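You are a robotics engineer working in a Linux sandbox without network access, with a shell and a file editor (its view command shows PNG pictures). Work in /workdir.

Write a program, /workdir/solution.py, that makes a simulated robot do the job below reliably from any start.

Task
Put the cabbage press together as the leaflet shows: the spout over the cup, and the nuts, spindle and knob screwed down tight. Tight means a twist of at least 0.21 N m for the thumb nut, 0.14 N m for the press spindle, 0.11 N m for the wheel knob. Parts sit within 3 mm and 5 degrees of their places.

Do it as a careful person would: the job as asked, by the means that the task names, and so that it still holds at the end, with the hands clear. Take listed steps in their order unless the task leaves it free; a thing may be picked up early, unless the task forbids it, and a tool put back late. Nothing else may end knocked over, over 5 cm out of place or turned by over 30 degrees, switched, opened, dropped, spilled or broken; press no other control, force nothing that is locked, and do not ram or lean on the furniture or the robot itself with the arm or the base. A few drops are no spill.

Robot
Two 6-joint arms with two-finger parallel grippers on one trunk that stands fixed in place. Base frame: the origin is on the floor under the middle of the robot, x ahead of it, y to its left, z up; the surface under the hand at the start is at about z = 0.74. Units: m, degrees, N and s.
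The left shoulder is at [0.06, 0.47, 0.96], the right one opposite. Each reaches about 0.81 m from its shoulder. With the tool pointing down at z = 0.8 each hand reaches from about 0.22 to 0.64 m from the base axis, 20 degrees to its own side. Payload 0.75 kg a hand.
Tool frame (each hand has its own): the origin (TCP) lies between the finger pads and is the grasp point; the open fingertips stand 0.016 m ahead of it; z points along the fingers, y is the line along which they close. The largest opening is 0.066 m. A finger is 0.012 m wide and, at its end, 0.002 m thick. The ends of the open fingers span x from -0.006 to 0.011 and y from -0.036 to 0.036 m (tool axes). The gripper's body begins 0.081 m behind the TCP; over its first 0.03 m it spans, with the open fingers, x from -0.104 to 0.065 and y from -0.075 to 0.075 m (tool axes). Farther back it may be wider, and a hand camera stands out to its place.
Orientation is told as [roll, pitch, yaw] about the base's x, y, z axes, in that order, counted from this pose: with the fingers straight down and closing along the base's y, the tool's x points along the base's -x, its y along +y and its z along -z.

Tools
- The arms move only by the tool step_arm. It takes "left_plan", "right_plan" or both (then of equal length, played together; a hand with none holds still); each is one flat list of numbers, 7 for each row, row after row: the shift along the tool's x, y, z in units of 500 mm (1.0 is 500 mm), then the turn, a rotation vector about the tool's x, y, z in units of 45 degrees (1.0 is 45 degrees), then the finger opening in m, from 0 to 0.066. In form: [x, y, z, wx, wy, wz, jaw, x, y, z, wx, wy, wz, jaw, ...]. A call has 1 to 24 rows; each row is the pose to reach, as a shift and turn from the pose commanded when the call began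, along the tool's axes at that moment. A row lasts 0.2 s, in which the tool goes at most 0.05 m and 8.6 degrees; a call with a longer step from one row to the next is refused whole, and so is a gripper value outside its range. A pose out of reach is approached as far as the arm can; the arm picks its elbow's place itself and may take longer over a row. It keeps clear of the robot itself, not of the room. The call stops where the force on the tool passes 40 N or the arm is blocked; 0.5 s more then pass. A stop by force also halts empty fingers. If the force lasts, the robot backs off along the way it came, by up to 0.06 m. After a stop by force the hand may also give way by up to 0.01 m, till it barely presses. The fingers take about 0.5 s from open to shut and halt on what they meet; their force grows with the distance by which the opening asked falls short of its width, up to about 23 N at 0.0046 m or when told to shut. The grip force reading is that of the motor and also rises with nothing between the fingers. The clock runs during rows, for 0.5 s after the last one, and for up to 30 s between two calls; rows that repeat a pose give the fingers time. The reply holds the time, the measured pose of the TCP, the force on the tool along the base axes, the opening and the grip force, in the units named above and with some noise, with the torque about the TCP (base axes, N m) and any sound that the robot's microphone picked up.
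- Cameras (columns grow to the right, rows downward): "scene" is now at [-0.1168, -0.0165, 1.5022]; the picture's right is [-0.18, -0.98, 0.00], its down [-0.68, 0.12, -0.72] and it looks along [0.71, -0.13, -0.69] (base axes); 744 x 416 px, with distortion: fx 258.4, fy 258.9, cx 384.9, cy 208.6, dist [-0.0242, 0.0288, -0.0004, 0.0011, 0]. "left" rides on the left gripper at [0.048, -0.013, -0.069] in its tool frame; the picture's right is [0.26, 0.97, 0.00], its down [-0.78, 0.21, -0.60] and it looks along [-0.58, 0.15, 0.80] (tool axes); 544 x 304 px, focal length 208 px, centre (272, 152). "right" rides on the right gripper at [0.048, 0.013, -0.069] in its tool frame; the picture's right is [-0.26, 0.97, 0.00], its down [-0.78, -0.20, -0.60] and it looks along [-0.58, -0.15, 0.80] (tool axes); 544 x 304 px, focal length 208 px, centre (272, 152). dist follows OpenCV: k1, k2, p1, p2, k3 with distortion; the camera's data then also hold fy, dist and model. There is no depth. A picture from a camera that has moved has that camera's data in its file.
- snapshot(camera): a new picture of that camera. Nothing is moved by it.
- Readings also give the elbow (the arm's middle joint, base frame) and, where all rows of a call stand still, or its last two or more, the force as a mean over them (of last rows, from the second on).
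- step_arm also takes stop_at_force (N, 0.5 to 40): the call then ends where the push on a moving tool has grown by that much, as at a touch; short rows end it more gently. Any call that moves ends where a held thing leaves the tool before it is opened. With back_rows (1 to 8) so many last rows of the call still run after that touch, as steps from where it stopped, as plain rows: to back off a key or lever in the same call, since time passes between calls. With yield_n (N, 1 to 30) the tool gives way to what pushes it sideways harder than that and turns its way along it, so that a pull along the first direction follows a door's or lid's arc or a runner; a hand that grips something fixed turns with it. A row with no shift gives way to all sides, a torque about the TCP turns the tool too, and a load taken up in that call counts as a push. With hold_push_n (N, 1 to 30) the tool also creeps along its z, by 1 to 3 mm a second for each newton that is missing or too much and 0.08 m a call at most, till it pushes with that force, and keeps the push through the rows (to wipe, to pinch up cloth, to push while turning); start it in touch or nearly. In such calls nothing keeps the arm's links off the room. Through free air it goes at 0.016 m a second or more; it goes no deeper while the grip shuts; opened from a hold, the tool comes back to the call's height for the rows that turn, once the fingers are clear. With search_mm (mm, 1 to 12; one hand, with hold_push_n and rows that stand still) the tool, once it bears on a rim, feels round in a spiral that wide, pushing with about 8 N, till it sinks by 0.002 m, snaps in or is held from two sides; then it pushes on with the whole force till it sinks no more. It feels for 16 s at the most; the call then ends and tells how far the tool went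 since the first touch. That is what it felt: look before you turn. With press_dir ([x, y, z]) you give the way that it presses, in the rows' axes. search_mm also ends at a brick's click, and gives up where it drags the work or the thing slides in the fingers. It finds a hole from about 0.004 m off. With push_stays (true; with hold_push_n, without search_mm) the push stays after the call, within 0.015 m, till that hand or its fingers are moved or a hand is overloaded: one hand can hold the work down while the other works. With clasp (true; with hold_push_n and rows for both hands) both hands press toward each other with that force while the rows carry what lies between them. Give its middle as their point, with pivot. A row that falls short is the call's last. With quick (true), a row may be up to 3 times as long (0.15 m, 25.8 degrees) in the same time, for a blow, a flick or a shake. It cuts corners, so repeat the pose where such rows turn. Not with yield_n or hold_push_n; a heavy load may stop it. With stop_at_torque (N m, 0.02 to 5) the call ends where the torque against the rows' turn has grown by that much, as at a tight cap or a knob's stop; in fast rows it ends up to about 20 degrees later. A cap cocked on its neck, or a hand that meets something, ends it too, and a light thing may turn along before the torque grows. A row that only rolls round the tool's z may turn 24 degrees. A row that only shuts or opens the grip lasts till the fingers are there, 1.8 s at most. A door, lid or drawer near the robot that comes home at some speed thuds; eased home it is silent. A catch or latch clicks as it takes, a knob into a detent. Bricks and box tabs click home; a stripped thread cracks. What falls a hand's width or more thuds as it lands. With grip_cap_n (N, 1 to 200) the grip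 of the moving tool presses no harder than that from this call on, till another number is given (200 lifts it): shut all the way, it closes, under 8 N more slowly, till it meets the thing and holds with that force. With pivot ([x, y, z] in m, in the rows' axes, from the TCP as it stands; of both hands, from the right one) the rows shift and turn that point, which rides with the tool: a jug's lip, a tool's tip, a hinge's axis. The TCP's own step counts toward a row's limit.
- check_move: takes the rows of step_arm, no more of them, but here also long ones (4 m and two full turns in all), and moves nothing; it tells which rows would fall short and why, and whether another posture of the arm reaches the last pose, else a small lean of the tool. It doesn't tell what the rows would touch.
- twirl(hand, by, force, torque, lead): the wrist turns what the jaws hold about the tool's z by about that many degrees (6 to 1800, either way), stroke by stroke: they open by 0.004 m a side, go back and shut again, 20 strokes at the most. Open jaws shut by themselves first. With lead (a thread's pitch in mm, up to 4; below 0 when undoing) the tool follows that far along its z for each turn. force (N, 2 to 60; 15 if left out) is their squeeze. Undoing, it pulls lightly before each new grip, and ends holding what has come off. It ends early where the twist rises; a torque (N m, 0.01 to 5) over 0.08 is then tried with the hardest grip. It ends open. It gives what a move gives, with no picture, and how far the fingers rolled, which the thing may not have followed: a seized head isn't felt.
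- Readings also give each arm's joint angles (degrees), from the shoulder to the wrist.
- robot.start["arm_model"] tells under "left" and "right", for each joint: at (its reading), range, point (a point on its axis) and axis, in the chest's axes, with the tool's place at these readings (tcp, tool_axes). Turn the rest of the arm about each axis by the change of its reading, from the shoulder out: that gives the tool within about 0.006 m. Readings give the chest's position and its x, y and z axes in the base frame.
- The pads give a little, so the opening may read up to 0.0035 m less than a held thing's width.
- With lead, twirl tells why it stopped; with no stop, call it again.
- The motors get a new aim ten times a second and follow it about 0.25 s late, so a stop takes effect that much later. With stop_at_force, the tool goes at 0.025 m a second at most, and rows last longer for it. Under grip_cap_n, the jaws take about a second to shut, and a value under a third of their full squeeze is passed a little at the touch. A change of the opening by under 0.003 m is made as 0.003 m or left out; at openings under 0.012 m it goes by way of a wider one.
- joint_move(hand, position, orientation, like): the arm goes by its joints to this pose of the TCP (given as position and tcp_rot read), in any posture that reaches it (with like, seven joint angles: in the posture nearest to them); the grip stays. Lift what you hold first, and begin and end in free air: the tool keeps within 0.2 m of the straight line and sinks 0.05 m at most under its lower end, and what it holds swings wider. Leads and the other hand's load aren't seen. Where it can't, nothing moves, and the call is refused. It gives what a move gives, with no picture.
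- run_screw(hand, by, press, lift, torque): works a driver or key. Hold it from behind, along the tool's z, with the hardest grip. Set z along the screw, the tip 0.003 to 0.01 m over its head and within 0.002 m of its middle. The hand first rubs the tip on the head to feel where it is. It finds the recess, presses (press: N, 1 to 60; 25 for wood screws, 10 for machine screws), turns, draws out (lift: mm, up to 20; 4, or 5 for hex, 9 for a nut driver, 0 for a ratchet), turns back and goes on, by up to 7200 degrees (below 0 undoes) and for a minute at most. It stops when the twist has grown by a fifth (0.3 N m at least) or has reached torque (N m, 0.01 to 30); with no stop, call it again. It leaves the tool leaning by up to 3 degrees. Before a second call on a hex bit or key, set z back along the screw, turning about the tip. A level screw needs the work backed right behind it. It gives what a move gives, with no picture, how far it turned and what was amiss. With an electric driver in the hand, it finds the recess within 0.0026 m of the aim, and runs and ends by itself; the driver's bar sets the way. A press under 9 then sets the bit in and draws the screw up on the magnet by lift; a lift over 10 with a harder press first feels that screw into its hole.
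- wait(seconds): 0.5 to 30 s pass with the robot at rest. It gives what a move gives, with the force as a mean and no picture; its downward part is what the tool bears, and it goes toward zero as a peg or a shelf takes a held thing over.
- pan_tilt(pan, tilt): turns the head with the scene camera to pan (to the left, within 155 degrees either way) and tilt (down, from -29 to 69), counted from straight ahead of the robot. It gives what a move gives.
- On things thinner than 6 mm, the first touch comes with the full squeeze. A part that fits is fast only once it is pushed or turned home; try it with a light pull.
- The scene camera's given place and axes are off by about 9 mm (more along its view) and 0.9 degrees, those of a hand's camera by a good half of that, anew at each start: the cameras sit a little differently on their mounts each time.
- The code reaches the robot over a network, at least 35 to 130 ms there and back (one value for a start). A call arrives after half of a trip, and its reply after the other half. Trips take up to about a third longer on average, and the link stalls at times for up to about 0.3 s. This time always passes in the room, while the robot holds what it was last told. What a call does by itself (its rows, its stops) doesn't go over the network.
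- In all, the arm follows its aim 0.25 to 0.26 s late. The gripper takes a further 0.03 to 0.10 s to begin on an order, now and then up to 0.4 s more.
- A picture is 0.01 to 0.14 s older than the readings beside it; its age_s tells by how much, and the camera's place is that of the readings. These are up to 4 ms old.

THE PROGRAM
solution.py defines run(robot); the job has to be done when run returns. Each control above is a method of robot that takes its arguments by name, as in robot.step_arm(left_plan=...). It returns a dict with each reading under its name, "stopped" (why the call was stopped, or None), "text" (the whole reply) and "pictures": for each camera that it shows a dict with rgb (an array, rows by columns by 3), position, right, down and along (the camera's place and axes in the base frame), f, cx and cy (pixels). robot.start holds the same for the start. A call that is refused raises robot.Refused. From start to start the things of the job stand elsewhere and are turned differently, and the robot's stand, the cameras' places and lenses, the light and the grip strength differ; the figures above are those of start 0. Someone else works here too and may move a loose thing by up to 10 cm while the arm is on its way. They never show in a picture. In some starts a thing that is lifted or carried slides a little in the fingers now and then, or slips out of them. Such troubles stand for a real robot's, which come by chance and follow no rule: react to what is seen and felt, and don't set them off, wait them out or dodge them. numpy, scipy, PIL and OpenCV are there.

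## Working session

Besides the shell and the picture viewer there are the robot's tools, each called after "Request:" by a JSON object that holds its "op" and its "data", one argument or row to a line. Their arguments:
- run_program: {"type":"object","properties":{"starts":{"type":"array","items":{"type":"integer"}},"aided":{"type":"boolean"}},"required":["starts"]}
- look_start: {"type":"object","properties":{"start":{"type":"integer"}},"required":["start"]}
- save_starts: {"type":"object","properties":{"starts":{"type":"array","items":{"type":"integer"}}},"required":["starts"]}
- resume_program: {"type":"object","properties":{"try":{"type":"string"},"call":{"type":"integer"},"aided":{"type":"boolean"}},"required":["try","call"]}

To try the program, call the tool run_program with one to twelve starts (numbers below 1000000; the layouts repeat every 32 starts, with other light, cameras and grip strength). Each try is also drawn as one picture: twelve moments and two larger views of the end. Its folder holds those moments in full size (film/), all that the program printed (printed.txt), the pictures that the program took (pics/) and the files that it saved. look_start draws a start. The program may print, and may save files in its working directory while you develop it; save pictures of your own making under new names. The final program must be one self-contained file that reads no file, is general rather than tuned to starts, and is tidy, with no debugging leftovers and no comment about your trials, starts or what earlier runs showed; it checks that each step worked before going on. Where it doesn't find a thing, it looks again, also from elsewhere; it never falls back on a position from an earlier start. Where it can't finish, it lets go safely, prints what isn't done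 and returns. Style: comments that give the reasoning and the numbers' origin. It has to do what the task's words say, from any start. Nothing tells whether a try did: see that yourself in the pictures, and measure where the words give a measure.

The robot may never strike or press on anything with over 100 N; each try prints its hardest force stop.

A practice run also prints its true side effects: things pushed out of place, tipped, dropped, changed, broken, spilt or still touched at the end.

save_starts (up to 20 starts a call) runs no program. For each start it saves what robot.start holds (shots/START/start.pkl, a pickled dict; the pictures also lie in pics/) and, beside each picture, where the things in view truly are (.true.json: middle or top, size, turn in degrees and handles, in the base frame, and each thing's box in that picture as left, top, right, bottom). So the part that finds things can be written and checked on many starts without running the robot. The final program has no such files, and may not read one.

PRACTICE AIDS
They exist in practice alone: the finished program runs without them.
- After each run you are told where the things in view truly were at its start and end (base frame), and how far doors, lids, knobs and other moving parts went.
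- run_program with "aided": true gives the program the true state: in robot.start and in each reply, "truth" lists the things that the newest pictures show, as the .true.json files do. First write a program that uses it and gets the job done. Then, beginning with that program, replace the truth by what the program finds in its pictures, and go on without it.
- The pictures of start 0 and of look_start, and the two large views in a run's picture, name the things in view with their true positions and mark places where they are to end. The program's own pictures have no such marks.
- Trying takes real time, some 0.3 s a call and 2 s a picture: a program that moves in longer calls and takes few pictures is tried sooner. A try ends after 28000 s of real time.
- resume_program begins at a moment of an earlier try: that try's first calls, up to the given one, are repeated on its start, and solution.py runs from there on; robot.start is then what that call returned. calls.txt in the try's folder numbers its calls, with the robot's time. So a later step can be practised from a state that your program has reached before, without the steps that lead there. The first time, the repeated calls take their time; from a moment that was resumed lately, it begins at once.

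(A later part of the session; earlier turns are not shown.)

```bash
cd /workdir; cat src/g_room.py src/g2_plans.py src/g3_bench.py
```

```text
from f_sight import *

# ----------------------------------------------------------------------------
# Room to move: the arms and what they carry are clouds of balls, the rest are solids.
# ----------------------------------------------------------------------------


def moved(T, balls):
    """Balls carried by one pose or by many."""
    centres = balls[:, :3] @ np.swapaxes(T[..., :3, :3], -1, -2) + T[..., None, :3, 3]
    return np.concatenate([centres, np.broadcast_to(balls[:, 3:], centres.shape[:-1] + (1,))], -1)


def finger_cloud(opening):
    one = FINGER_BALLS + [0, opening / 2, 0, 0]
    return np.vstack([one, one * [1, -1, 1, 1]])


def arm_cloud(hand, q, opening, load=None):
    """The balls of an arm in one posture or many; load is more balls, in the tool's frame."""
    _, _, rolled, bent, tool = links(hand, q)
    forearm = np.array([(0, 0, -z, 0.045) for z in np.arange(0, 0.31, 0.05)])
    in_tool = [finger_cloud(opening), BODY_BALLS] + ([] if load is None else [load])
    return np.concatenate([moved(tool, np.vstack(in_tool)), moved(rolled, forearm),
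                           moved(bent, np.array([(0, 0, 0.04, 0.042)]))], -2)


def standing_parts(world, *but):
    return {name: world.at(name) for name in world.parts() if world.parents[name] not in HANDS and name not in but}


class Room:
    """The things that one arm has to keep clear of: parts by name and pose, the other arm's balls, and the table."""

    GUARD = 0.014                        # the robot refuses to come this near to its own body
    FAR = 0.04                           # gaps wider than this are all the same

    def __init__(self, world, hand=None, parts=None, other=None, floor=True):
        self.parts = standing_parts(world) if parts is None else parts
        # While a part is lost, the arms stay higher than the tallest loose one, a sleeve on its peg.
        self.hand, self.other, self.floor = hand, other, floor and TABLE + (0.125 if world and world.lost else 0)

    def gaps(self, balls):
        """The free space round each cloud of balls (... x balls x 4)."""
        flat = balls.reshape(-1, 4)
        points, gap = flat[:, :3], np.full(len(flat), self.FAR)
        if self.floor:
            gap = np.minimum(gap, np.minimum(points[:, 2] - self.floor, PLATFORM.distance(points) - self.GUARD) - flat[:, 3])
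        for name, T in self.parts.items():
            kind = kind_of(name)
            near = np.flatnonzero(np.linalg.norm(points - carry(T, MIDDLE[kind]), axis=1) < BOUND[kind] + flat[:, 3] + self.FAR)
            if len(near):
                local = carry(inverse(T), points[near])
                off = np.min([solid.distance(carry(inverse(solid.frame), local)) for solid in SHAPES[kind]], 0)
                gap[near] = np.minimum(gap[near], off - flat[near, 3])
        if self.other is not None:
            apart = cKDTree(self.other[:, :3]).query(points, 6, distance_upper_bound=0.14)
            radii = np.r_[self.other[:, 3], 0][apart[1]]
            gap = np.minimum(gap, (apart[0] - radii).min(1) - flat[:, 3])
        return gap.reshape(balls.shape[:-1]).min(-1)

    def around(self, T, opening, load=None):
        """The least free space round the arm at some tool poses."""
        return float(np.min(self.gaps(arm_cloud(self.hand, joints_for(self.hand, T)[0], opening, load))))
from g_room import *

# ----------------------------------------------------------------------------
# Choosing grips, and places to look from.
# ----------------------------------------------------------------------------

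WIDE = 0.066
LIFT = 0.04                              # a part is raised this far before it is carried; the board's pegs are shorter
BACK_OFF = 0.04                          # the hand waits this far before a grip, and leaves as far after it
# Where a part is gripped, in mm: the width between the pads, that spot's distance from the part's axis,
# its height, and how far before the TCP it lies (the tips reach to 16); then the price of that hold.
Hold = namedtuple('Hold', 'width radius height ahead price', defaults=[0])
HOLDS = dict(cup=[Hold(47, 0, 18, 8)], pan=[Hold(2.6, 58.7, 23.5, 6)], basket=[Hold(4.7, 46, 50, 2)],
             plunger=[Hold(20.6, 0, 54, 5)], sleeve=[Hold(19.8, 0, 104, 4), Hold(19.8, 0, 85, 4, 0.3)],
             beam=[Hold(31.8, 0, 9, 10)], nut=[Hold(29, 0, 10, 9)], knob=[Hold(25.2, 0, 11, 8)],
             wheel=[Hold(8, 41.8, 7, 11.5)], spindle=[Hold(27.5, 0, 47.5, 8), Hold(6.8, 0, 67, 9, 1.0)])
AIR = 14 * MM                            # the fingers open this much wider than the part


class Grips:
    """All ways to grip one kind of part: tool poses in the part's frame, with widths and prices."""

    def __init__(self, kind):
        holds = np.array(HOLDS[kind])
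        headings = np.arange(0, 360, 180 if kind == 'beam' else 15)
        tilts = np.arange(-50, 51, 10) if kind in BY_WALL else np.arange(-110, 111, 10)
        heading, tilt, which, side = (a.ravel() for a in np.meshgrid(
            headings * DEG, tilts * DEG, range(len(holds)), (1, -1) if kind in BY_WALL else (0,)))
        axes, (width, radius, height, ahead, price) = aimed(heading, tilt), holds[which].T
        spot = (side * radius)[:, None] * axes[..., 1] + np.outer(height, EZ)
        self.poses, self.widths = pose((spot - ahead[:, None] * axes[..., 2]) * MM, axes), width * MM
        self.prices = price + np.abs(side) * (tilt / (30 * DEG)) ** 2        # a tilt at a wall lets the part swing


GRIPS = {kind: Grips(kind) for kind in HOLDS}


def backed_off(T, distance=BACK_OFF):
    """The tool drawn back from a grip, half along the fingers and half upward."""
    return shifted(T, distance * unit(EZ - T[..., :3, 2]))


def strain(hand, *poses):
    """How awkward the worst of these poses is; infinite where one is out of reach."""
    worst = 0
    for T in poses:
        q, spare = joints_for(hand, T)
        tilt = np.arccos(np.clip(-T[..., 2, 2], -1, 1))
        cost = ((tilt / (50 * DEG)) ** 2 + np.exp(-np.maximum(spare, 0) / 0.012) + 0.3 * (q[..., 3] / (60 * DEG)) ** 2
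                + 0.15 * (q[..., 5] / np.pi) ** 2 + 0.5 * np.exp((JOINT_LOW[4] - q[..., 4]) / (10 * DEG)))
        worst = np.maximum(worst, np.where(spare > 4 * MM, cost, np.inf))
    return worst


class Stop:
    """One end of a move: the poses in which a part may be taken up or set down there, all alike but for
    place and yaw, each with a price; and how far straight up the part goes from there."""

    def __init__(self, world, name, poses, rise=LIFT, prices=0.0):
        self.world, self.name, self.rise, self.known = world, name, rise, {}
        self.poses = np.reshape(poses, (-1, 4, 4))
        self.prices = np.zeros(len(self.poses)) + prices

    def strains(self, hand, grips):
        """For each of the part's poses and each grip."""
        balls = moved(self.poses[0] @ grips, np.vstack([BODY_BALLS, finger_cloud(GRIPS[kind_of(self.name)].widths.min())]))
        free = (balls[..., 2] - balls[..., 3]).min(-1) > TABLE
        cost, T = np.full((len(self.poses), len(grips)), np.inf), self.poses[:, None] @ grips[free]
        cost[:, free] = strain(hand, T, backed_off(T), shifted(T, self.rise * EZ)) + self.prices[:, None]
        return cost

    def crowding(self, hand, k, grip, width):
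        """How tight it is for the hand there; infinite where it would touch something."""
        T = self.poses[k] @ grip
        key = hand, (np.round(T, 4) + 0.0).tobytes()
            way = np.array([T, backed_off(T, 0.3 * BACK_OFF), backed_off(T)])
            gap = Room(self.world, hand, {self.name: self.poses[k]}).around(way, width + AIR)
            if gap > 0:
                room = Room(self.world, hand, standing_parts(self.world, self.name), floor=False)
                gap = min(room.around(way, width + AIR), room.around(shifted(T, np.outer((0.5, 1), self.rise * EZ)), width))
            self.known[key] = 2 * np.exp(-gap / (4 * MM)) if gap > 0.5 * MM else np.inf


Move = namedtuple('Move', 'cost hand grip width goal')


def best_move(source, target):
    """The best hand and grip to bring a part from one stop to the other, or None.

    Crowding is slow to work out, so it is added only to the option that is the cheapest so far.
    """
    grips = GRIPS[kind_of(source.name)]
    total = np.full((2, len(target.poses), len(grips.poses)), np.inf)
    for h, hand in enumerate(HANDS):
        first = source.strains(hand, grips.poses)[0] + grips.prices
        usable = np.isfinite(first)
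        total[h][:, usable] = first[usable] + target.strains(hand, grips.poses[usable])
    checked = set()
    while np.isfinite(total.min()):
        h, k, j = np.unravel_index(total.argmin(), total.shape)
        if (h, j) not in checked:
            total[h, :, j] += source.crowding(HANDS[h], 0, grips.poses[j], grips.widths[j])
            checked.add((h, j))
        elif (h, k, j) not in checked:
            total[h, k, j] += target.crowding(HANDS[h], k, grips.poses[j], grips.widths[j]) - 0.15      # near the best will do
            checked.add((h, k, j))
        else:
            return Move(total[h, k, j], HANDS[h], grips.poses[j], grips.widths[j], target.poses[k])
    return None


def best_goal(target, hand):
    """The best of a stop's poses for the part as it now lies in the hand, or None."""
    grip = inverse(target.world.poses[target.name])
    cost = target.strains(hand, grip[None])[:, 0]
    for k in np.argsort(cost)[:min(np.isfinite(cost).sum(), 40)]:
        cost[k] += min(target.crowding(hand, k, grip, target.world.opening[hand]), 3)
        if cost.argmin() == k:
            break
    return target.poses[cost.argmin()] if np.isfinite(cost.min()) else None


def viewpoints(world, hand, point, far, slant, heading=None):
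    """Tool poses that show a point from about that far and that slant off the vertical, best first."""
    turns = np.meshgrid(heading_to(hand, point) + np.arange(-80, 81, 20) * DEG, np.arange(-40, 61, 10) * DEG,
                        np.array([0, -50, 50, -100, 100, -150, 150]) * DEG, far * np.array([0.85, 1, 1.2, 1.5, 1.9]))
    around, tilt, roll, distance = (a.ravel() for a in turns)
    axes, camera = aimed(around, tilt, roll), world.poses[hand + ' camera']
    sight = axes @ camera[:3, :3] @ unit(np.array([0, -0.38, 1]))        # above the fingers in the picture
    T = pose(point - distance[:, None] * sight - axes @ camera[:3, 3], axes)
    q = joints_for(hand, T)[0]
    cost = (0.5 * strain(hand, T) + ((np.arccos(-sight[:, 2]) - slant) / (20 * DEG)) ** 2 + 6 * np.log(distance / far) ** 2
            + 0.2 * np.abs(q - world.posture(hand)).max(1))
    if heading is not None:
        cost += (wrap(np.arctan2(sight[:, 1], sight[:, 0]) - heading) / (35 * DEG)) ** 2
    return T[np.argsort(cost)[:np.isfinite(cost).sum()]]
from g2_plans import *

# ----------------------------------------------------------------------------
# Where the press stands while it is built. A nut can be spun only with the fingers upright, and no arm
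# reaches far like that. So the press is slid toward the robot, and back to its place at the end;
# parts that lie in its way are laid aside first.
# ----------------------------------------------------------------------------

# In the leaflet's order: where a part's foot comes to rest, in mm from the pedestal's foot; the yaws that
# it may have there, in degrees (None: any); how many mm above that it meets its guide; and how far from
# a shoulder, in m, the hand can still put it there. A screw comes to rest on the start of its thread.
Seat = namedtuple('Seat', 'place yaws entry reach')
SEATS = {'cup': Seat((-77.5, 0, 13.8), None, 4.5, 0.71), 'pan': Seat((0, 0, 40), (180,), 6, 0.72),
         'basket': Seat((0, 0, 50), None, 5, 0.72), 'plunger': Seat((0, 0, 55), None, 57, 0.67),
         'sleeve right': Seat((0, -ROD_Y, 14), None, 153, 0.705), 'sleeve left': Seat((0, ROD_Y, 14), None, 153, 0.705),
         'beam': Seat((0, 0, 135), (90, -90), 32, 0.68),
         'nut left': Seat((0, ROD_Y, 158), None, 9, 0.70), 'nut right': Seat((0, -ROD_Y, 158), None, 9, 0.70),
         'spindle': Seat((0, 0, 151), None, 0, 0.70), 'wheel': Seat((0, 0, 176), None, 26, 0.68),
         'knob': Seat((0, 0, 198.5), None, 4, 0.70)}
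HOVER = 0.025                            # a part arrives this far over its guide
UPRIGHT_REACH = dict(nut=0.563, spindle=0.563, knob=0.552)       # by the arm's lengths, less 1 cm
POST_REACH = 0.77                        # for the nearly level hand that holds a rod
POST_OPENING = 0.036
# The prices of sliding the press once, and of laying a part aside: more where it may tip, roll or swing.
SLIDE = 1.0
RELAY = dict(dict.fromkeys(HOLDS, 1.8), nut=1.2, knob=1.2, beam=2.5, spindle=2.0, sleeve=8.0, board=np.inf, leaflet=np.inf)
Action = namedtuple('Action', 'what name how')
NEAR_HOME = 0.03                         # the task allows 5 cm


def seat_stop(world, name, base=None):
    seat = SEATS[name]
    poses = [pose(np.multiply(seat.place, MM), about(2, yaw * DEG)) for yaw in seat.yaws or range(0, 360, 15)]
    return Stop(world, name, (world.at('base') if base is None else base) @ np.array(poses), seat.entry * MM + HOVER)


def post_of(hand, base):
    return carry(base, np.array([0, ROD_Y * MM if hand == 'left' else -ROD_Y * MM, 0]))


def off_plate(points):
    """How far points, given in the base's frame, lie beside its plate."""
    plate = SHAPES['base'][0]
    return np.linalg.norm(np.maximum(np.maximum(plate.low[:2] - points[..., :2], points[..., :2] - plate.high[:2]), 0), axis=-1)


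def resting(name, T):
    """The pose at the origin in which a part that now has pose T can be laid on the table."""
    axes = about(1, 82 * DEG) if name == 'spindle' and lean_of(T) > 20 * DEG else np.eye(3)
    lowest = 13.6 * MM * axes[2, 0] + 40 * MM * axes[2, 2] if axes[2, 0] else 0
    return pose((0, 0, TABLE - lowest), axes)


class Bench:
    """The part of the table that the kit lies on; front is the x of the table's near edge."""

    def __init__(self, world, front):
        self.world, self.home, self.relays = world, world.at('base'), dict.fromkeys(SEATS, 0)
        self.barred, self.stuck, self.unfit = [], set(), []        # places, parts and (part, place) that proved no good
        kit = np.vstack([self.skin(name) for name in standing_parts(world, 'leaflet')])
        rightmost = min(T[1, 3] for T in standing_parts(world, 'leaflet').values())          # there is surely table under it
        self.low, self.high = np.array([front, rightmost]), kit[:, :2].max(0)

    def skin(self, name):
        return moved(self.world.at(name), SKIN[kind_of(name)])[:, :3]

    def places(self):
        """Where the pedestal might stand, with the plate all on the table; the first is where it does."""
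        xs = np.arange(self.low[0] + 0.118, self.home[0, 3] + NEAR_HOME, 0.01)
        grid = np.array([(x, y, TABLE) for x in xs for y in np.arange(-0.16, 0.2, 0.01)])
        held = np.all([range_to(hand, grid + post_of(hand, self.home) - self.home[:3, 3]) < POST_REACH for hand in HANDS], 0)
        for place in self.barred:
            held &= np.linalg.norm(grid - place, axis=1) > 0.016
        return np.vstack([self.world.at('base')[:3, 3], grid[held]])

    def in_way(self, name, places, margin=0.014):
        """Whether the plate comes too near to a part on its way to each of the places."""
        base, skin = self.world.at('base'), self.skin(name)
        outline = carry(inverse(base), np.c_[cv2.convexHull(skin[:, :2].astype(np.float32))[:, 0]] @ np.eye(2, 3))
        outline = np.vstack([np.linspace(a, b, 6) for a, b in zip(outline, np.roll(outline, 1, 0))])
        shifts = (places - base[:3, 3]) @ base[:3, :3]
        gap = np.min([off_plate(outline - share * shifts[:, None]).min(1) for share in np.linspace(0.1, 1, 7)], 0)
        return gap < min(margin, off_plate(outline).min() - 2 * MM if off_plate(outline).min() > 3 * MM else 1 * MM)

    def efforts(self, name, places):
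        """The price of building a part in with the press at each place: from where it lies, and once laid aside."""
        points, reach = places + self.home[:3, :3] @ np.multiply(SEATS[name].place, MM), SEATS[name].reach
        slack = np.where(np.arange(len(places)) == 0, 0.008, 0)        # the press ends a little off the place aimed at
        far = np.array([range_to(hand, points) for hand in HANDS]) - slack
        price = np.where(far < reach, 0.8 * np.clip(1 - (reach - far) / 0.1, 0, 1) ** 2, np.inf)
        if kind_of(name) in UPRIGHT_REACH:
            price = price + np.where(far.min(0) < UPRIGHT_REACH[kind_of(name)], 0, np.inf)
        for place in (place for part, place in self.unfit if part == name):
            price[:, np.linalg.norm(places - place, axis=1) < 0.03] = np.inf
        beyond = np.array([range_to(hand, self.world.at(name)[:3, 3]) > 0.72 for hand in HANDS])
        return (price + RELAY[kind_of(name)] * beyond[:, None]).min(0), price.min(0)

    def plan(self, names):
        """The cheapest places for the press while these parts go in, one for each: (price, places).

        A state of the search is the place and the set of parts laid aside so far.
        """
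        places, loose = self.places(), [name for name in standing_parts(self.world, 'base') if self.world.parents[name] is None]
        hits = np.array([self.in_way(name, places) for name in loose])
        blockers = [frozenset(name for name, hit in zip(loose, column) if hit) for column in hits.T]
        states = {(0, frozenset()): (0.0, [])}
        for k, name in enumerate(names):
            direct, relayed = self.efforts(name, places)
            cheapest = {aside: (price, way) for (_, aside), (price, way) in sorted(states.items(), key=lambda s: -s[1][0])}
            options = list(states.items())
            for aside, (price, way) in cheapest.items():
                for p in np.flatnonzero(np.isfinite(relayed[1:])) + 1:
                    more = blockers[p].difference(names[:k], aside)
                    toll = SLIDE + 2 * size(places[p] - places[way[-1] if way else 0]) + sum(RELAY[kind_of(n)] for n in more)
                    if way or not more & self.stuck:
                        options.append(((p, aside | more), (price + toll, way)))
            states = {}
            for (p, aside), (price, way) in options:
                price += (relayed if name in aside else direct)[p]
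                if price < states.get((p, aside), (np.inf,))[0]:
                    states[p, aside] = price, way + [p]
        away = np.linalg.norm(places - self.home[:3, 3], axis=1) > NEAR_HOME
        price, way = min(((price + SLIDE * away[p], way) for (p, _), (price, way) in states.items()), default=(np.inf, []))
        return price, [None if p == 0 else pose(places[p], self.home[:3, :3]) for p in way]

    def hold(self, hand, goal):
        """How a hand holds its rod, low down, while the press slides to a goal: its poses, and the loose parts in its way."""
        world, start = self.world, self.world.at('base')
        path = np.linspace(post_of(hand, start), post_of(hand, goal), 5)
        aside, tilt, height = (a.reshape(-1, 1) for a in np.meshgrid(
            np.arange(-40, 41, 10) * DEG, np.arange(45, 86, 5) * DEG, np.arange(50, 91, 10) * MM))
        axes = aimed(heading_to(hand, path) + aside, tilt)
        T = pose(path + height[..., None] * EZ - 2 * MM * axes[..., 2], axes)
        T = np.concatenate([T[:, :1] @ pose(-BACK_OFF * EZ), T, T[:, -1:] @ pose(-BACK_OFF * EZ)], 1)
        cost = 0.3 * strain(hand, T).max(1) + ((height[:, 0] - 0.05) / 0.04) ** 2        # a high grip would tip the press
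        cost += 1.5 * (1 - (axes[:, 2, :, 1] @ unit(path[-1] - path[0])) ** 2)          # pulled along the pads, a rod may slip out
        parts = standing_parts(world)
        press = Room(world, hand, {name: parts.pop(name) for name in list(parts) if 'base' in (name, world.parents[name])})
        best = np.inf, None, []
        for k in np.argsort(cost):
            if cost[k] >= best[0]:
                break
            balls = arm_cloud(hand, joints_for(hand, T[k])[0], POST_OPENING)
            gap = press.gaps(balls - np.c_[path[[0, 0, 1, 2, 3, 4, 4]] - path[0], np.zeros(7)][:, None]).min()
            if gap > 3 * MM:
                near = [name for name in parts if Room(world, hand, {name: parts[name]}, floor=False).gaps(balls).min() < 8 * MM]
                price = cost[k] + np.exp(-gap / (4 * MM)) + sum(np.inf if name in self.stuck else RELAY[kind_of(name)] for name in near)
                best = min(best, (price, T[k, 1:-1], near), key=lambda option: option[0])
        return best[1:]

    def aside_stop(self, name, bases):
        """The free spots for a part, clear of the plate wherever it is going to stand."""
        world, kind = self.world, kind_of(name)
        here, rest = world.at(name), resting(name, world.at(name))
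        middle = rest[:3, :3] @ MIDDLE[kind] * [1, 1, 0]
        spots = [(x, y, 0) for x in np.arange(self.low[0] + 0.045, self.high[0], 0.03) for y in np.arange(self.low[1], self.high[1], 0.03)]
        poses = np.array([pose(spot, about(2, yaw * DEG)) @ shifted(rest, -middle) for spot in spots for yaw in range(0, 360, 30)])
        balls = moved(poses, SKIN[kind][::1 + len(SKIN[kind]) // 60])
        gap = np.minimum(Room(world, None, standing_parts(world, name), floor=False).gaps(balls), balls[..., 0].min(1) - self.low[0])
        gap = np.minimum(gap, 0.02 + np.minimum(balls[..., :2] - self.low, self.high - balls[..., :2]).min((1, 2)))
        for a, b in zip(bases, bases[1:]):
            for share in np.linspace(0, 1, 5):
                gap = np.minimum(gap, off_plate(carry(inverse(nudged(a, share * step_between(a, b))), balls[..., :3])).min(1) - 5 * MM)
        prices = 1.5 * np.linalg.norm(poses[:, :2, 3] - here[:2, 3], axis=1) + 3 * np.exp(-gap / 0.012)
        return Stop(world, name, poses[gap > 0.016], prices=prices[gap > 0.016])

    def relay(self, name, bases, seat, needed):
        """The move that lays a part aside where it can be taken up well for its seat, or None.

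        If the relay is needed for that only, the onward move is checked in full.
        """
        world, spots, grips, onward = self.world, self.aside_stop(name, bases), GRIPS[kind_of(name)], np.inf
        if not len(spots.poses) or self.relays[name] > 3:
            return None
        for hand in HANDS:
            second = seat.strains(hand, grips.poses) + grips.prices
            usable = np.flatnonzero(np.isfinite(second.min(0)))
            second = [second[:, j].min() + (seat.crowding(hand, second[:, j].argmin(), grips.poses[j], grips.widths[j]) if needed else 0)
                      for j in usable]
            onward = np.minimum(onward, (spots.strains(hand, grips.poses[usable]) + second).min(1, initial=np.inf))
        spots.prices += onward if needed else np.minimum(onward, 8)
        source = Stop(world, name, world.at(name))
        for _ in range(5):
            move = best_move(source, spots)
            if move is None or not needed or best_move(Stop(world, name, move.goal), seat):
                return move
            spots.prices[np.linalg.norm(spots.poses[:, :3, 3] - move.goal[:3, 3], axis=1) < 0.04] = np.inf
        return None

    def toward(self, goal, later):
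        """The next action in sliding the press to a goal, or None if that proves no good."""
        world = self.world
        holds = {hand: self.hold(hand, goal) for hand in HANDS}
        blockers = [name for name in standing_parts(world, 'base') if world.parents[name] is None and self.in_way(name, goal[None, :3, 3])[0]]
        blockers += [name for _, near in holds.values() for name in near]
        if any(poses is None for poses, _ in holds.values()) or set(blockers) - set(later):
            self.barred.append(goal[:3, 3])
            return None
        if not blockers:
            return Action('slide', 'base', (goal, {hand: poses for hand, (poses, _) in holds.items()}))
        for name in blockers:
            move = self.relay(name, [world.at('base'), *later.values(), self.home], seat_stop(world, name, later[name]), False)
            if move:
                return Action('relay', name, move)
        self.stuck.update(blockers)
        return None

    def next_action(self, names):
        """What to do next so that these parts get into the press: a slide, a relay or the putting in of the first."""
        world, here = self.world, self.world.at('base')
        self.barred, self.stuck = [], set()
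        swapped = [{'nut left': 'nut right', 'nut right': 'nut left'}.get(name, name) for name in names]
        for _ in range(20):
            (_, way), order = min(((self.plan(order), order) for order in ([names, swapped] if {*names} == {*swapped} else [names])),
                                  key=lambda option: option[0][0])
            if not way:
                break
            name, later = order[0], {name: here if T is None else T for name, T in zip(order, way)}
            if way[0] is not None:
                action = self.toward(way[0], later)
                if action:
                    return action
                continue
            move = best_move(Stop(world, name, world.at(name)), seat_stop(world, name))
            if move is None or move.cost > 4 and kind_of(name) != 'sleeve' and not self.relays[name]:
                relay = self.relay(name, [here, *later.values(), self.home], seat_stop(world, name), True)
                if relay:
                    return Action('relay', name, relay)
            if move:
                return Action('put', name, move)
            if sum(part == name for part, _ in self.unfit) >= 2:
                break
            self.unfit.append((name, here[:3, 3]))
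        return None

    def way_home(self):
        """The slide that takes the press back, as far as the hands can go with it."""
        away = self.world.at('base')[:3, 3] - self.home[:3, 3]
        actions = (self.toward(shifted(self.home, short * unit(away)), {}) for short in (0.01, 0.02, NEAR_HOME))
        return next((action for action in actions if action), None)
```

```bash
cd /workdir; cat src/h_arms.py src/i_eyes.py
```

```text
from g3_bench import *

# ----------------------------------------------------------------------------
# Moving the arms. Poses are true poses; the joint offsets are taken out on the way to the robot.
# ----------------------------------------------------------------------------

# Measured as command less reading over many moves: the arm's weight bends each joint by this much
# for each metre of its lever, and friction holds it behind by a fixed angle and a share of that bend.
GIVE = np.array([0, 2.2, 2.05, 8, 6, 0]) * DEG
SOFTNESS = np.array([2.2, 2.2, 2.05, 8, 6, 8]) * DEG / 9      # the same for each N m: that weight is about 9 N
FRICTION, LOADED_FRICTION = np.array([0.29, 0.11, 0.14, 0.12, 0.12, 0.5]) * DEG, 0.55
# The heavier parts, in units of that weight.
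WEIGHT = dict(beam=0.5, pan=0.3, sleeve=0.15, plunger=0.15, basket=0.15, wheel=0.15, spindle=0.1)
PARK = {hand: pose((0.29, side * 0.40, 1.06), FINGERS_DOWN) for hand, side in zip(HANDS, (1, -1))}


class Trouble(Exception):
    """A step did not work out."""


def sag(hand, q, load):
    """How far the commands must lie off a posture to bear the arm, whose weight acts about 5 cm beyond the wrist, and a load."""
    *_, bent, tool = links(hand, q[..., None, :] + 1e-4 * np.eye(7, 6, -1))
    height = bent[..., 2, 3] + 0.05 * bent[..., 2, 2] + load * tool[..., 2, 3]
    return GIVE * (height[..., 1:] - height[..., :1]) / 1e-4


def lifted(hand, T, height, inward):
    """The joints for the pose raised to a height and drawn toward the shoulder, farther if reach asks for it."""
    way = unit((SHOULDER[hand] - T[:3, 3]) * [1, 1, 0])
    trials = shifted(T, max(height - T[2, 3], 0) * EZ + np.outer(inward + np.arange(0, 0.1, 0.005), way))
    q, spare = joints_for(hand, trials)
    return np.clip(q[np.argmax(spare > 4 * MM)], JOINT_LOW, JOINT_HIGH)


def paced(hand, corners):
    """Postures for the rows along a joint path: rounded at its corners and slow at both ends."""
    fine = np.vstack([np.linspace(a, b, 60, endpoint=False) for a, b in zip(corners, corners[1:])] + [corners[-1:]])
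    T = tool_at(hand, fine)
    shift = np.linalg.norm(np.diff(T[:, :3, 3], axis=0), axis=1)
    swing = np.arccos(np.clip((np.einsum('nij,nij->n', T[1:, :3, :3], T[:-1, :3, :3]) - 1) / 2, -1, 1))
    gone = np.r_[0, np.cumsum(shift)]
    stride = np.minimum(0.044, 0.014 + 0.4 * np.minimum(gone, gone[-1] - gone))[1:]
    clock = np.r_[0, np.cumsum(np.maximum(shift / stride, swing / (7.8 * DEG)) + 1e-9)]
    ticks = np.linspace(0, clock[-1], int(np.ceil(clock[-1])) + 1)
    q = np.stack([np.interp(ticks, clock, joint) for joint in fine.T], -1)
    q[1:-1] = (q[:-2] + 2 * q[1:-1] + q[2:]) / 4
    return q


class Arms:
    def __init__(self, robot, world):
        self.robot, self.world, self.reading = robot, world, robot.start
        self.bias, self.roughness = ({hand: np.full(6, first) for hand in HANDS} for first in (0.0, 1.0))
        self.aim = {hand: self.command(hand, world.joints[hand]) for hand in HANDS}   # as last commanded
        self.jaw, self.adrift = dict.fromkeys(HANDS, WIDE), set(HANDS)

    def call(self, control, **arguments):
        self.reading = getattr(self.robot, control)(**arguments)
        self.world.update(self.reading)
        note_call(self, control, arguments)  #dev
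        return self.reading

    def reading_for(self, hand, T):
        """What the joints read when the tool truly lies at T."""
        return joints_for(hand, nudged(T, -self.world.slop[hand]))[0] - self.world.offsets[hand]

    def sag(self, hand, q):
        return sag(hand, q, WEIGHT.get(kind_of(self.world.held(hand) or 'nothing'), 0)) + self.bias[hand]

    def friction(self, hand, q):
        return self.roughness[hand] * (FRICTION + LOADED_FRICTION * np.abs(self.sag(hand, q) - self.bias[hand]))

    def command(self, hand, q, lead=0):
        """The pose to command so that the joints read q, with their commands ahead of them by lead."""
        return tool_at(hand, q + self.sag(hand, q) + lead)

    def play(self, tracks, **options):
        """Command a list of poses for one hand or both; returns why it was stopped, or None."""
        for first in range(0, len(next(iter(tracks.values()))), 24):
            plans = {}
            for hand, track in tracks.items():
                steps = [inverse(self.aim[hand]) @ T for T in track[first:first + 24]]
                rows = [[*S[:3, 3] / 0.5, *turn_of(S) / (45 * DEG), self.jaw[hand]] for S in steps]
                plans[hand + '_plan'] = np.ravel(rows).tolist()
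            reading = self.call('step_arm', **plans, **options)
            stopped = reading['stopped'] or ('out of reach' if 'out of reach' in reading['text'] else None)
            for hand, track in tracks.items():
                self.aim[hand] = track[first:first + 24][-1]
                if stopped or 'hold_push_n' in options:
                    self.lose_aim(hand)
                if stopped and 'left the tool' in stopped and self.world.held(hand):
                    self.world.drop(self.world.held(hand))
            note_aim(self)  #dev
            if stopped:
                return stopped
        return None

    def lose_aim(self, hand):
        """The robot has changed the commanded pose by itself, so that it is only roughly known."""
        reset = 'the measured one' in self.reading['text']
        self.aim[hand] = read_pose(self.reading, hand) if reset else self.command(hand, self.world.joints[hand])
        self.adrift.add(hand)

    def regain_aim(self, hand):
        """Rows count from the commanded pose, so it has to be known: a joint move on the spot sets it."""
        if hand in self.adrift:
            self.aim[hand] = T = self.command(hand, self.world.joints[hand])
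            self.call('joint_move', hand=hand, position=T[:3, 3].tolist(), like=list(self.reading[hand + '_joint angles']),
                      orientation=Rotation.from_matrix(T[:3, :3] @ FINGERS_DOWN).as_euler('xyz', degrees=True).tolist())
            self.adrift.remove(hand)

    def line(self, hand, goal, stride=0.04, count=1, start=None):
        """Poses on the straight way from the commanded one to a goal."""
        start = self.aim[hand] if start is None else start
        step = step_between(start, goal)
        count = int(np.ceil(max(size(step[:3]) / stride, size(step[3:]) / (7 * DEG), count)))
        return [nudged(start, step * (k + 1) / count) for k in range(count)]

    def grip(self, hand, opening, **options):
        self.jaw[hand] = float(np.clip(opening, 0, WIDE))
        self.play({hand: [self.aim[hand]]}, **options)

    def load(self, hand):
        name = self.world.held(hand)
        return None if name is None else moved(self.world.poses[name], SKIN[kind_of(name)])

    def cloud(self, hand):
        return arm_cloud(hand, self.world.posture(hand), self.world.opening[hand], self.load(hand))

    def route(self, hand, goal, other):
        """Postures on a free way to the goal: direct if there is room, else over the top."""
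        room, here = Room(self.world, hand, other=other), self.world.at(hand)
        first, last = self.world.posture(hand), joints_for(hand, goal)[0]
        opening = max(self.world.opening[hand], self.jaw[hand])
        ways = [[first, last]] + [[first, lifted(hand, here, z, inward), lifted(hand, goal, z, inward), last]
                                  for inward in (0, 0.07, 0.15) for z in (0.84, 0.89, 0.94, 0.99, 1.04, 1.09, 1.14)]
        best = -np.inf, None
        for q in sorted((paced(hand, way) for way in ways), key=len):
            fine = np.stack([q[:-1], (q[:-1] + q[1:]) / 2], 1).reshape(-1, 6)
            fine = np.vstack([fine, q[-1:]])
            gaps, places = room.gaps(arm_cloud(hand, fine, opening, self.load(hand))), tool_at(hand, fine)[:, :3, 3]
            # Under way the arm cuts corners and wants 2 cm; near the ends it has what the ends have.
            away = [np.linalg.norm(places - places[k], axis=1) for k in (0, -1)]
            wanted = np.minimum(np.minimum(gaps[0] + 0.15 * away[0], max(gaps[-1], 0) + 0.15 * away[1]) - 2 * MM, 0.02)
            best = max(best, (float((gaps - wanted).min()), q), key=lambda pair: pair[0])
            if best[0] >= 0:
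                break
        return best

    def travel(self, hand, goal):
        """Go to a pose through free air; the other arm is parked first if it is in the way."""
        other = OTHER[hand]
        self.regain_aim(hand)
        spare, q = self.route(hand, goal, self.cloud(other))
        if goal is not PARK[hand] and not self.world.held(other):
            near = Room(self.world, hand, {}, self.cloud(other), floor=False)
            if near.around(goal, self.jaw[hand], self.load(hand)) < 0.03 or spare < min(self.route(hand, goal, None)[0], 0):
                self.travel(other, PARK[other])
                spare, q = self.route(hand, goal, self.cloud(other))
        note('travel', hand, goal[:3, 3], 'spare', round(spare / MM, 1), 'rows', len(q))  #dev
        if spare < -8 * MM:
            raise Trouble(f'no free way for the {hand} arm')
        q, track = np.vstack([q[:-1] - self.world.offsets[hand], self.reading_for(hand, goal)]), []
        ways = np.tanh(np.diff(q, axis=0) / (0.2 * DEG))
        for T in self.command(hand, q[1:], self.friction(hand, q[1:]) * ways):
            track += self.line(hand, T, 0.049, start=track[-1] if track else None)
        stopped = self.play({hand: track})
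        if stopped:
            raise Trouble(f'the {hand} arm was stopped: {stopped}')
        self.learn(hand, ways[-1])

    def lead(self, hand):
        """How far the joints' commands now lie ahead of them, beyond what is reckoned with."""
        q = self.world.joints[hand]
        return joints_for(hand, self.aim[hand])[0] - self.sag(hand, q) - q

    def learn(self, hand, way):
        """After a move through free air, the lead that was not foreseen corrects the sag and the friction."""
        lead, friction = self.lead(hand), self.friction(hand, self.world.joints[hand])
        way = np.where(np.abs(way) > 0.9, np.sign(way), np.sign(lead) * (np.abs(lead) > friction))
        excess = np.abs(way) * lead - way * friction
        self.bias[hand] = np.clip(self.bias[hand] + 0.55 * excess, -2 * DEG, 2 * DEG)
        self.roughness[hand] = np.clip(self.roughness[hand] * (1 + 0.2 * np.clip(way * excess / friction, -1, 1)), 0.6, 1.8)

    def urge(self, hand, change):
        """The lead for that change. Joints that are to stay get little, so that their friction holds them."""
        friction = self.friction(hand, self.world.joints[hand])
        return np.where(np.abs(change) > 0.05 * DEG, np.sign(change) * friction, np.clip(self.lead(hand), -0.4 * friction, 0.4 * friction))

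    def straight(self, hand, goal, stride):
        """The commands for a straight way to a near pose."""
        q, end = self.world.joints[hand], self.reading_for(hand, goal)
        lead = self.urge(hand, end - q)
        track = self.line(hand, self.command(hand, end, lead), stride, start=self.command(hand, q, lead))
        return self.line(hand, track[0], 0.049) + track[1:]

    def glide(self, hand, goal, stride=0.012, free=False, **options):
        """Go straight to a near pose; free tells that nothing is touched there."""
        before = self.world.joints[hand]
        stopped = self.play({hand: self.straight(hand, goal, stride)}, **options)
        if free and stopped:
            raise Trouble(f'the {hand} hand was stopped: {stopped}')
        if free:
            self.learn(hand, np.tanh((self.world.joints[hand] - before) / (0.25 * DEG)))
        return stopped

    def relax(self, *hands):
        """Command the arms to where they are, so that they push on nothing."""
        goals = {hand: self.command(hand, self.world.joints[hand]) for hand in hands}
        count = max(len(self.line(hand, goals[hand])) for hand in hands)
        self.play({hand: self.line(hand, goals[hand], count=count) for hand in hands})

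    def haul(self, ways, force):
        """Lead both hands through their poses, commanded so far ahead that each pulls with that force."""
        tracks = {hand: [self.aim[hand]] for hand in HANDS}
        for goals in zip(*(ways[hand] for hand in HANDS)):
            commands = {}
            for hand, T in zip(HANDS, goals):
                q = self.reading_for(hand, T)
                J = jacobian(hand, q)
                turning = np.tanh(np.linalg.solve(J, np.r_[unit(force), 0, 0, 0]) / 0.3)
                commands[hand] = self.command(hand, q, self.friction(hand, q) * turning + SOFTNESS * (force @ J[:3]))
            count = max(len(self.line(hand, commands[hand], 0.006, start=tracks[hand][-1])) for hand in HANDS)
            for hand in HANDS:
                tracks[hand] += self.line(hand, commands[hand], count=count, start=tracks[hand][-1])
        return self.play({hand: track[1:] for hand, track in tracks.items()})

    def inch(self, hand, point, shifts, joints=(1, 1, 0, 0, 1, 0)):
        """Changes of only some joints that shift a point of the tool about that far. The elbow sticks most."""
        tool = self.world.at(hand)
        J = (passed_on(tool, pose(carry(tool, point))) @ jacobian(hand, self.world.posture(hand)))[:3] * joints
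        return shifts @ np.linalg.solve(J @ J.T + 0.02 ** 2 * np.eye(3), J)

    def shift_joints(self, hand, change, stride=0.012, **options):
        return self.glide(hand, nudged(tool_at(hand, self.world.posture(hand) + change), self.world.slop[hand]), stride, **options)

    def dip(self, hand, point, depth, **options):
        """Lower the tool by the shoulder alone. Near the shoulder's height that is straight down, and no other joint comes unstuck."""
        level = abs(carry(self.world.at(hand), point)[2] - SHOULDER[hand][2]) < 0.1
        return self.shift_joints(hand, self.inch(hand, point, -depth * EZ, (0, 1, 0, 0, not level, 0)), 0.004, **options)

    def wiggle(self, hand, point, middle, radius, press):
        """Lead a point of the tool once round a middle and back to it, while it bears on something by that overtravel."""
        angles = np.linspace(0, 2.5 * np.pi, 11) + self.world.random.uniform(0, 2 * np.pi)
        ring = np.vstack([radius * np.c_[np.cos(angles), np.sin(angles), 0 * angles], np.zeros((2, 3))])
        shifts = (middle - carry(self.world.at(hand), point)) * [1, 1, 0] + ring - press * EZ
        q = self.world.joints[hand] + self.inch(hand, point, shifts)
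        ways = np.tanh((np.diff(q, axis=0, prepend=self.world.joints[hand][None]) + [0, 0.06 * DEG, 0, 0, 0, 0]) / (0.03 * DEG))
        return self.play({hand: list(self.command(hand, q, self.friction(hand, q) * ways))})

    def settle(self, hand, goal, point=np.zeros(3), across=1.3 * MM, upward=2.5 * MM, tries=4):
        """Work against the joints' friction till a point of the tool lies where the goal pose has it."""
        for attempt in range(tries + 1):
            tool = self.world.at(hand)
            miss, turned = carry(goal, point) - carry(tool, point), size(step_between(tool, goal)[3:])
            note('   settle', hand, (miss / MM).round(1), round(turned / DEG, 1), (self.bias[hand] / DEG).round(1)[:5], self.roughness[hand].round(1)[:5])  #dev
            if attempt == tries or size(miss[:2]) < across and abs(miss[2]) < upward and turned < 1.5 * DEG:
                return miss
            if abs(miss[2]) > 6 * MM or size(miss[:2]) > 3 * MM or turned > 1.5 * DEG:
                self.glide(hand, goal, free=True)
            else:
                self.shift_joints(hand, self.inch(hand, point, miss), free=True)
from h_arms import *

# ----------------------------------------------------------------------------
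# Looking.
# ----------------------------------------------------------------------------

GOOD_FIT = 0.36                          # a fit counts from this share of matched edges on


def white_balance(rgb):
    """Gains that make the table grey; it is the commonest bright colour."""
    colours = rgb[::2, ::2].reshape(-1, 3) / 255
    light = colours.mean(1)
    bright = colours[(light > np.percentile(light, 55)) & (light < 0.96)]
    off = np.linalg.norm(tint_of(bright) - np.median(tint_of(bright), 0), axis=1)
    table = np.median(bright[off <= np.median(off)], 0)
    return table.mean() / table


class Eyes:
    def __init__(self, arms):
        self.arms, self.world, self.balance = arms, arms.world, {}

    def picture(self, camera):
        reply = self.arms.robot.snapshot(camera=camera)
        shot = reply['pictures'][camera]
        note_picture(self.world, camera, reply)  #dev
        if camera not in self.balance:
            self.balance[camera] = white_balance(shot['rgb'])
        return Picture(shot, self.balance[camera])

    def fit(self, camera, picture, name):
        """Fit one thing to a picture. True if it is there, False if not, None if it is out of sight.

        A part may have slid in the fingers or been pushed, so other guesses are tried, too. They must fit clearly better.
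        """
        world = self.world
        fit = Fit(world, camera + ' camera', picture, name).run()
        if name not in HANDS and world.parents[name] != 'base' and (fit.quality < GOOD_FIT + 0.15 or world.parents[name]):
            others = [Fit(world, camera + ' camera', picture, name, guess).run() for guess in world.guesses(name)]
            wide = max(others, key=lambda other: other.quality * (other.count > 0.7 * fit.count) - 3 * size(other.guess.step))
            if wide.quality > max(1.15 * fit.quality + 0.03, GOOD_FIT) and wide.count > max(0.7 * fit.count, 30):
                note_fit(fit, False)  #dev
                fit = wide
        found = fit.quality > GOOD_FIT if fit.count else None
        note_fit(fit, found)  #dev
        if found:
            fit.absorb()
        return found

    def look(self, camera, *names):
        """Take a picture and fit the named things; returns those that were found."""
        picture = self.picture(camera)
        return [name for name in names if self.fit(camera, picture, name)]

    def look_at_press(self, camera, *names):
        """The same for the press as far as it stands, and the named things."""
        built = [name for name in self.world.parts() if self.world.parents[name] == 'base' and name not in names]
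        return self.look(camera, 'base', *built[::-1], *names)

    def sees(self, hand, T, point):
        """Whether nothing but the thing at the point itself lies on the line of sight from that tool pose."""
        eye = (T @ self.world.poses[hand + ' camera'])[:3, 3]
        balls = np.c_[np.linspace(eye, point + 0.045 * unit(eye - point), 25), np.zeros(25)]
        other = arm_cloud(OTHER[hand], self.world.posture(OTHER[hand]), self.world.opening[OTHER[hand]])
        return Room(self.world, hand, other=other, floor=False).gaps(balls) > 2 * MM

    def face(self, hand, point, far, slant, heading=None):
        """Bring a hand's camera to where it sees a point. False if there is no such place."""
        room = Room(self.world, hand, other=self.arms.cloud(OTHER[hand]))
        for T in viewpoints(self.world, hand, point, far, slant, heading)[:400]:
            if room.around(T, self.arms.jaw[hand], self.arms.load(hand)) > 0.025 and self.sees(hand, T, point):
                self.arms.travel(hand, T)
                return True
        return False
```

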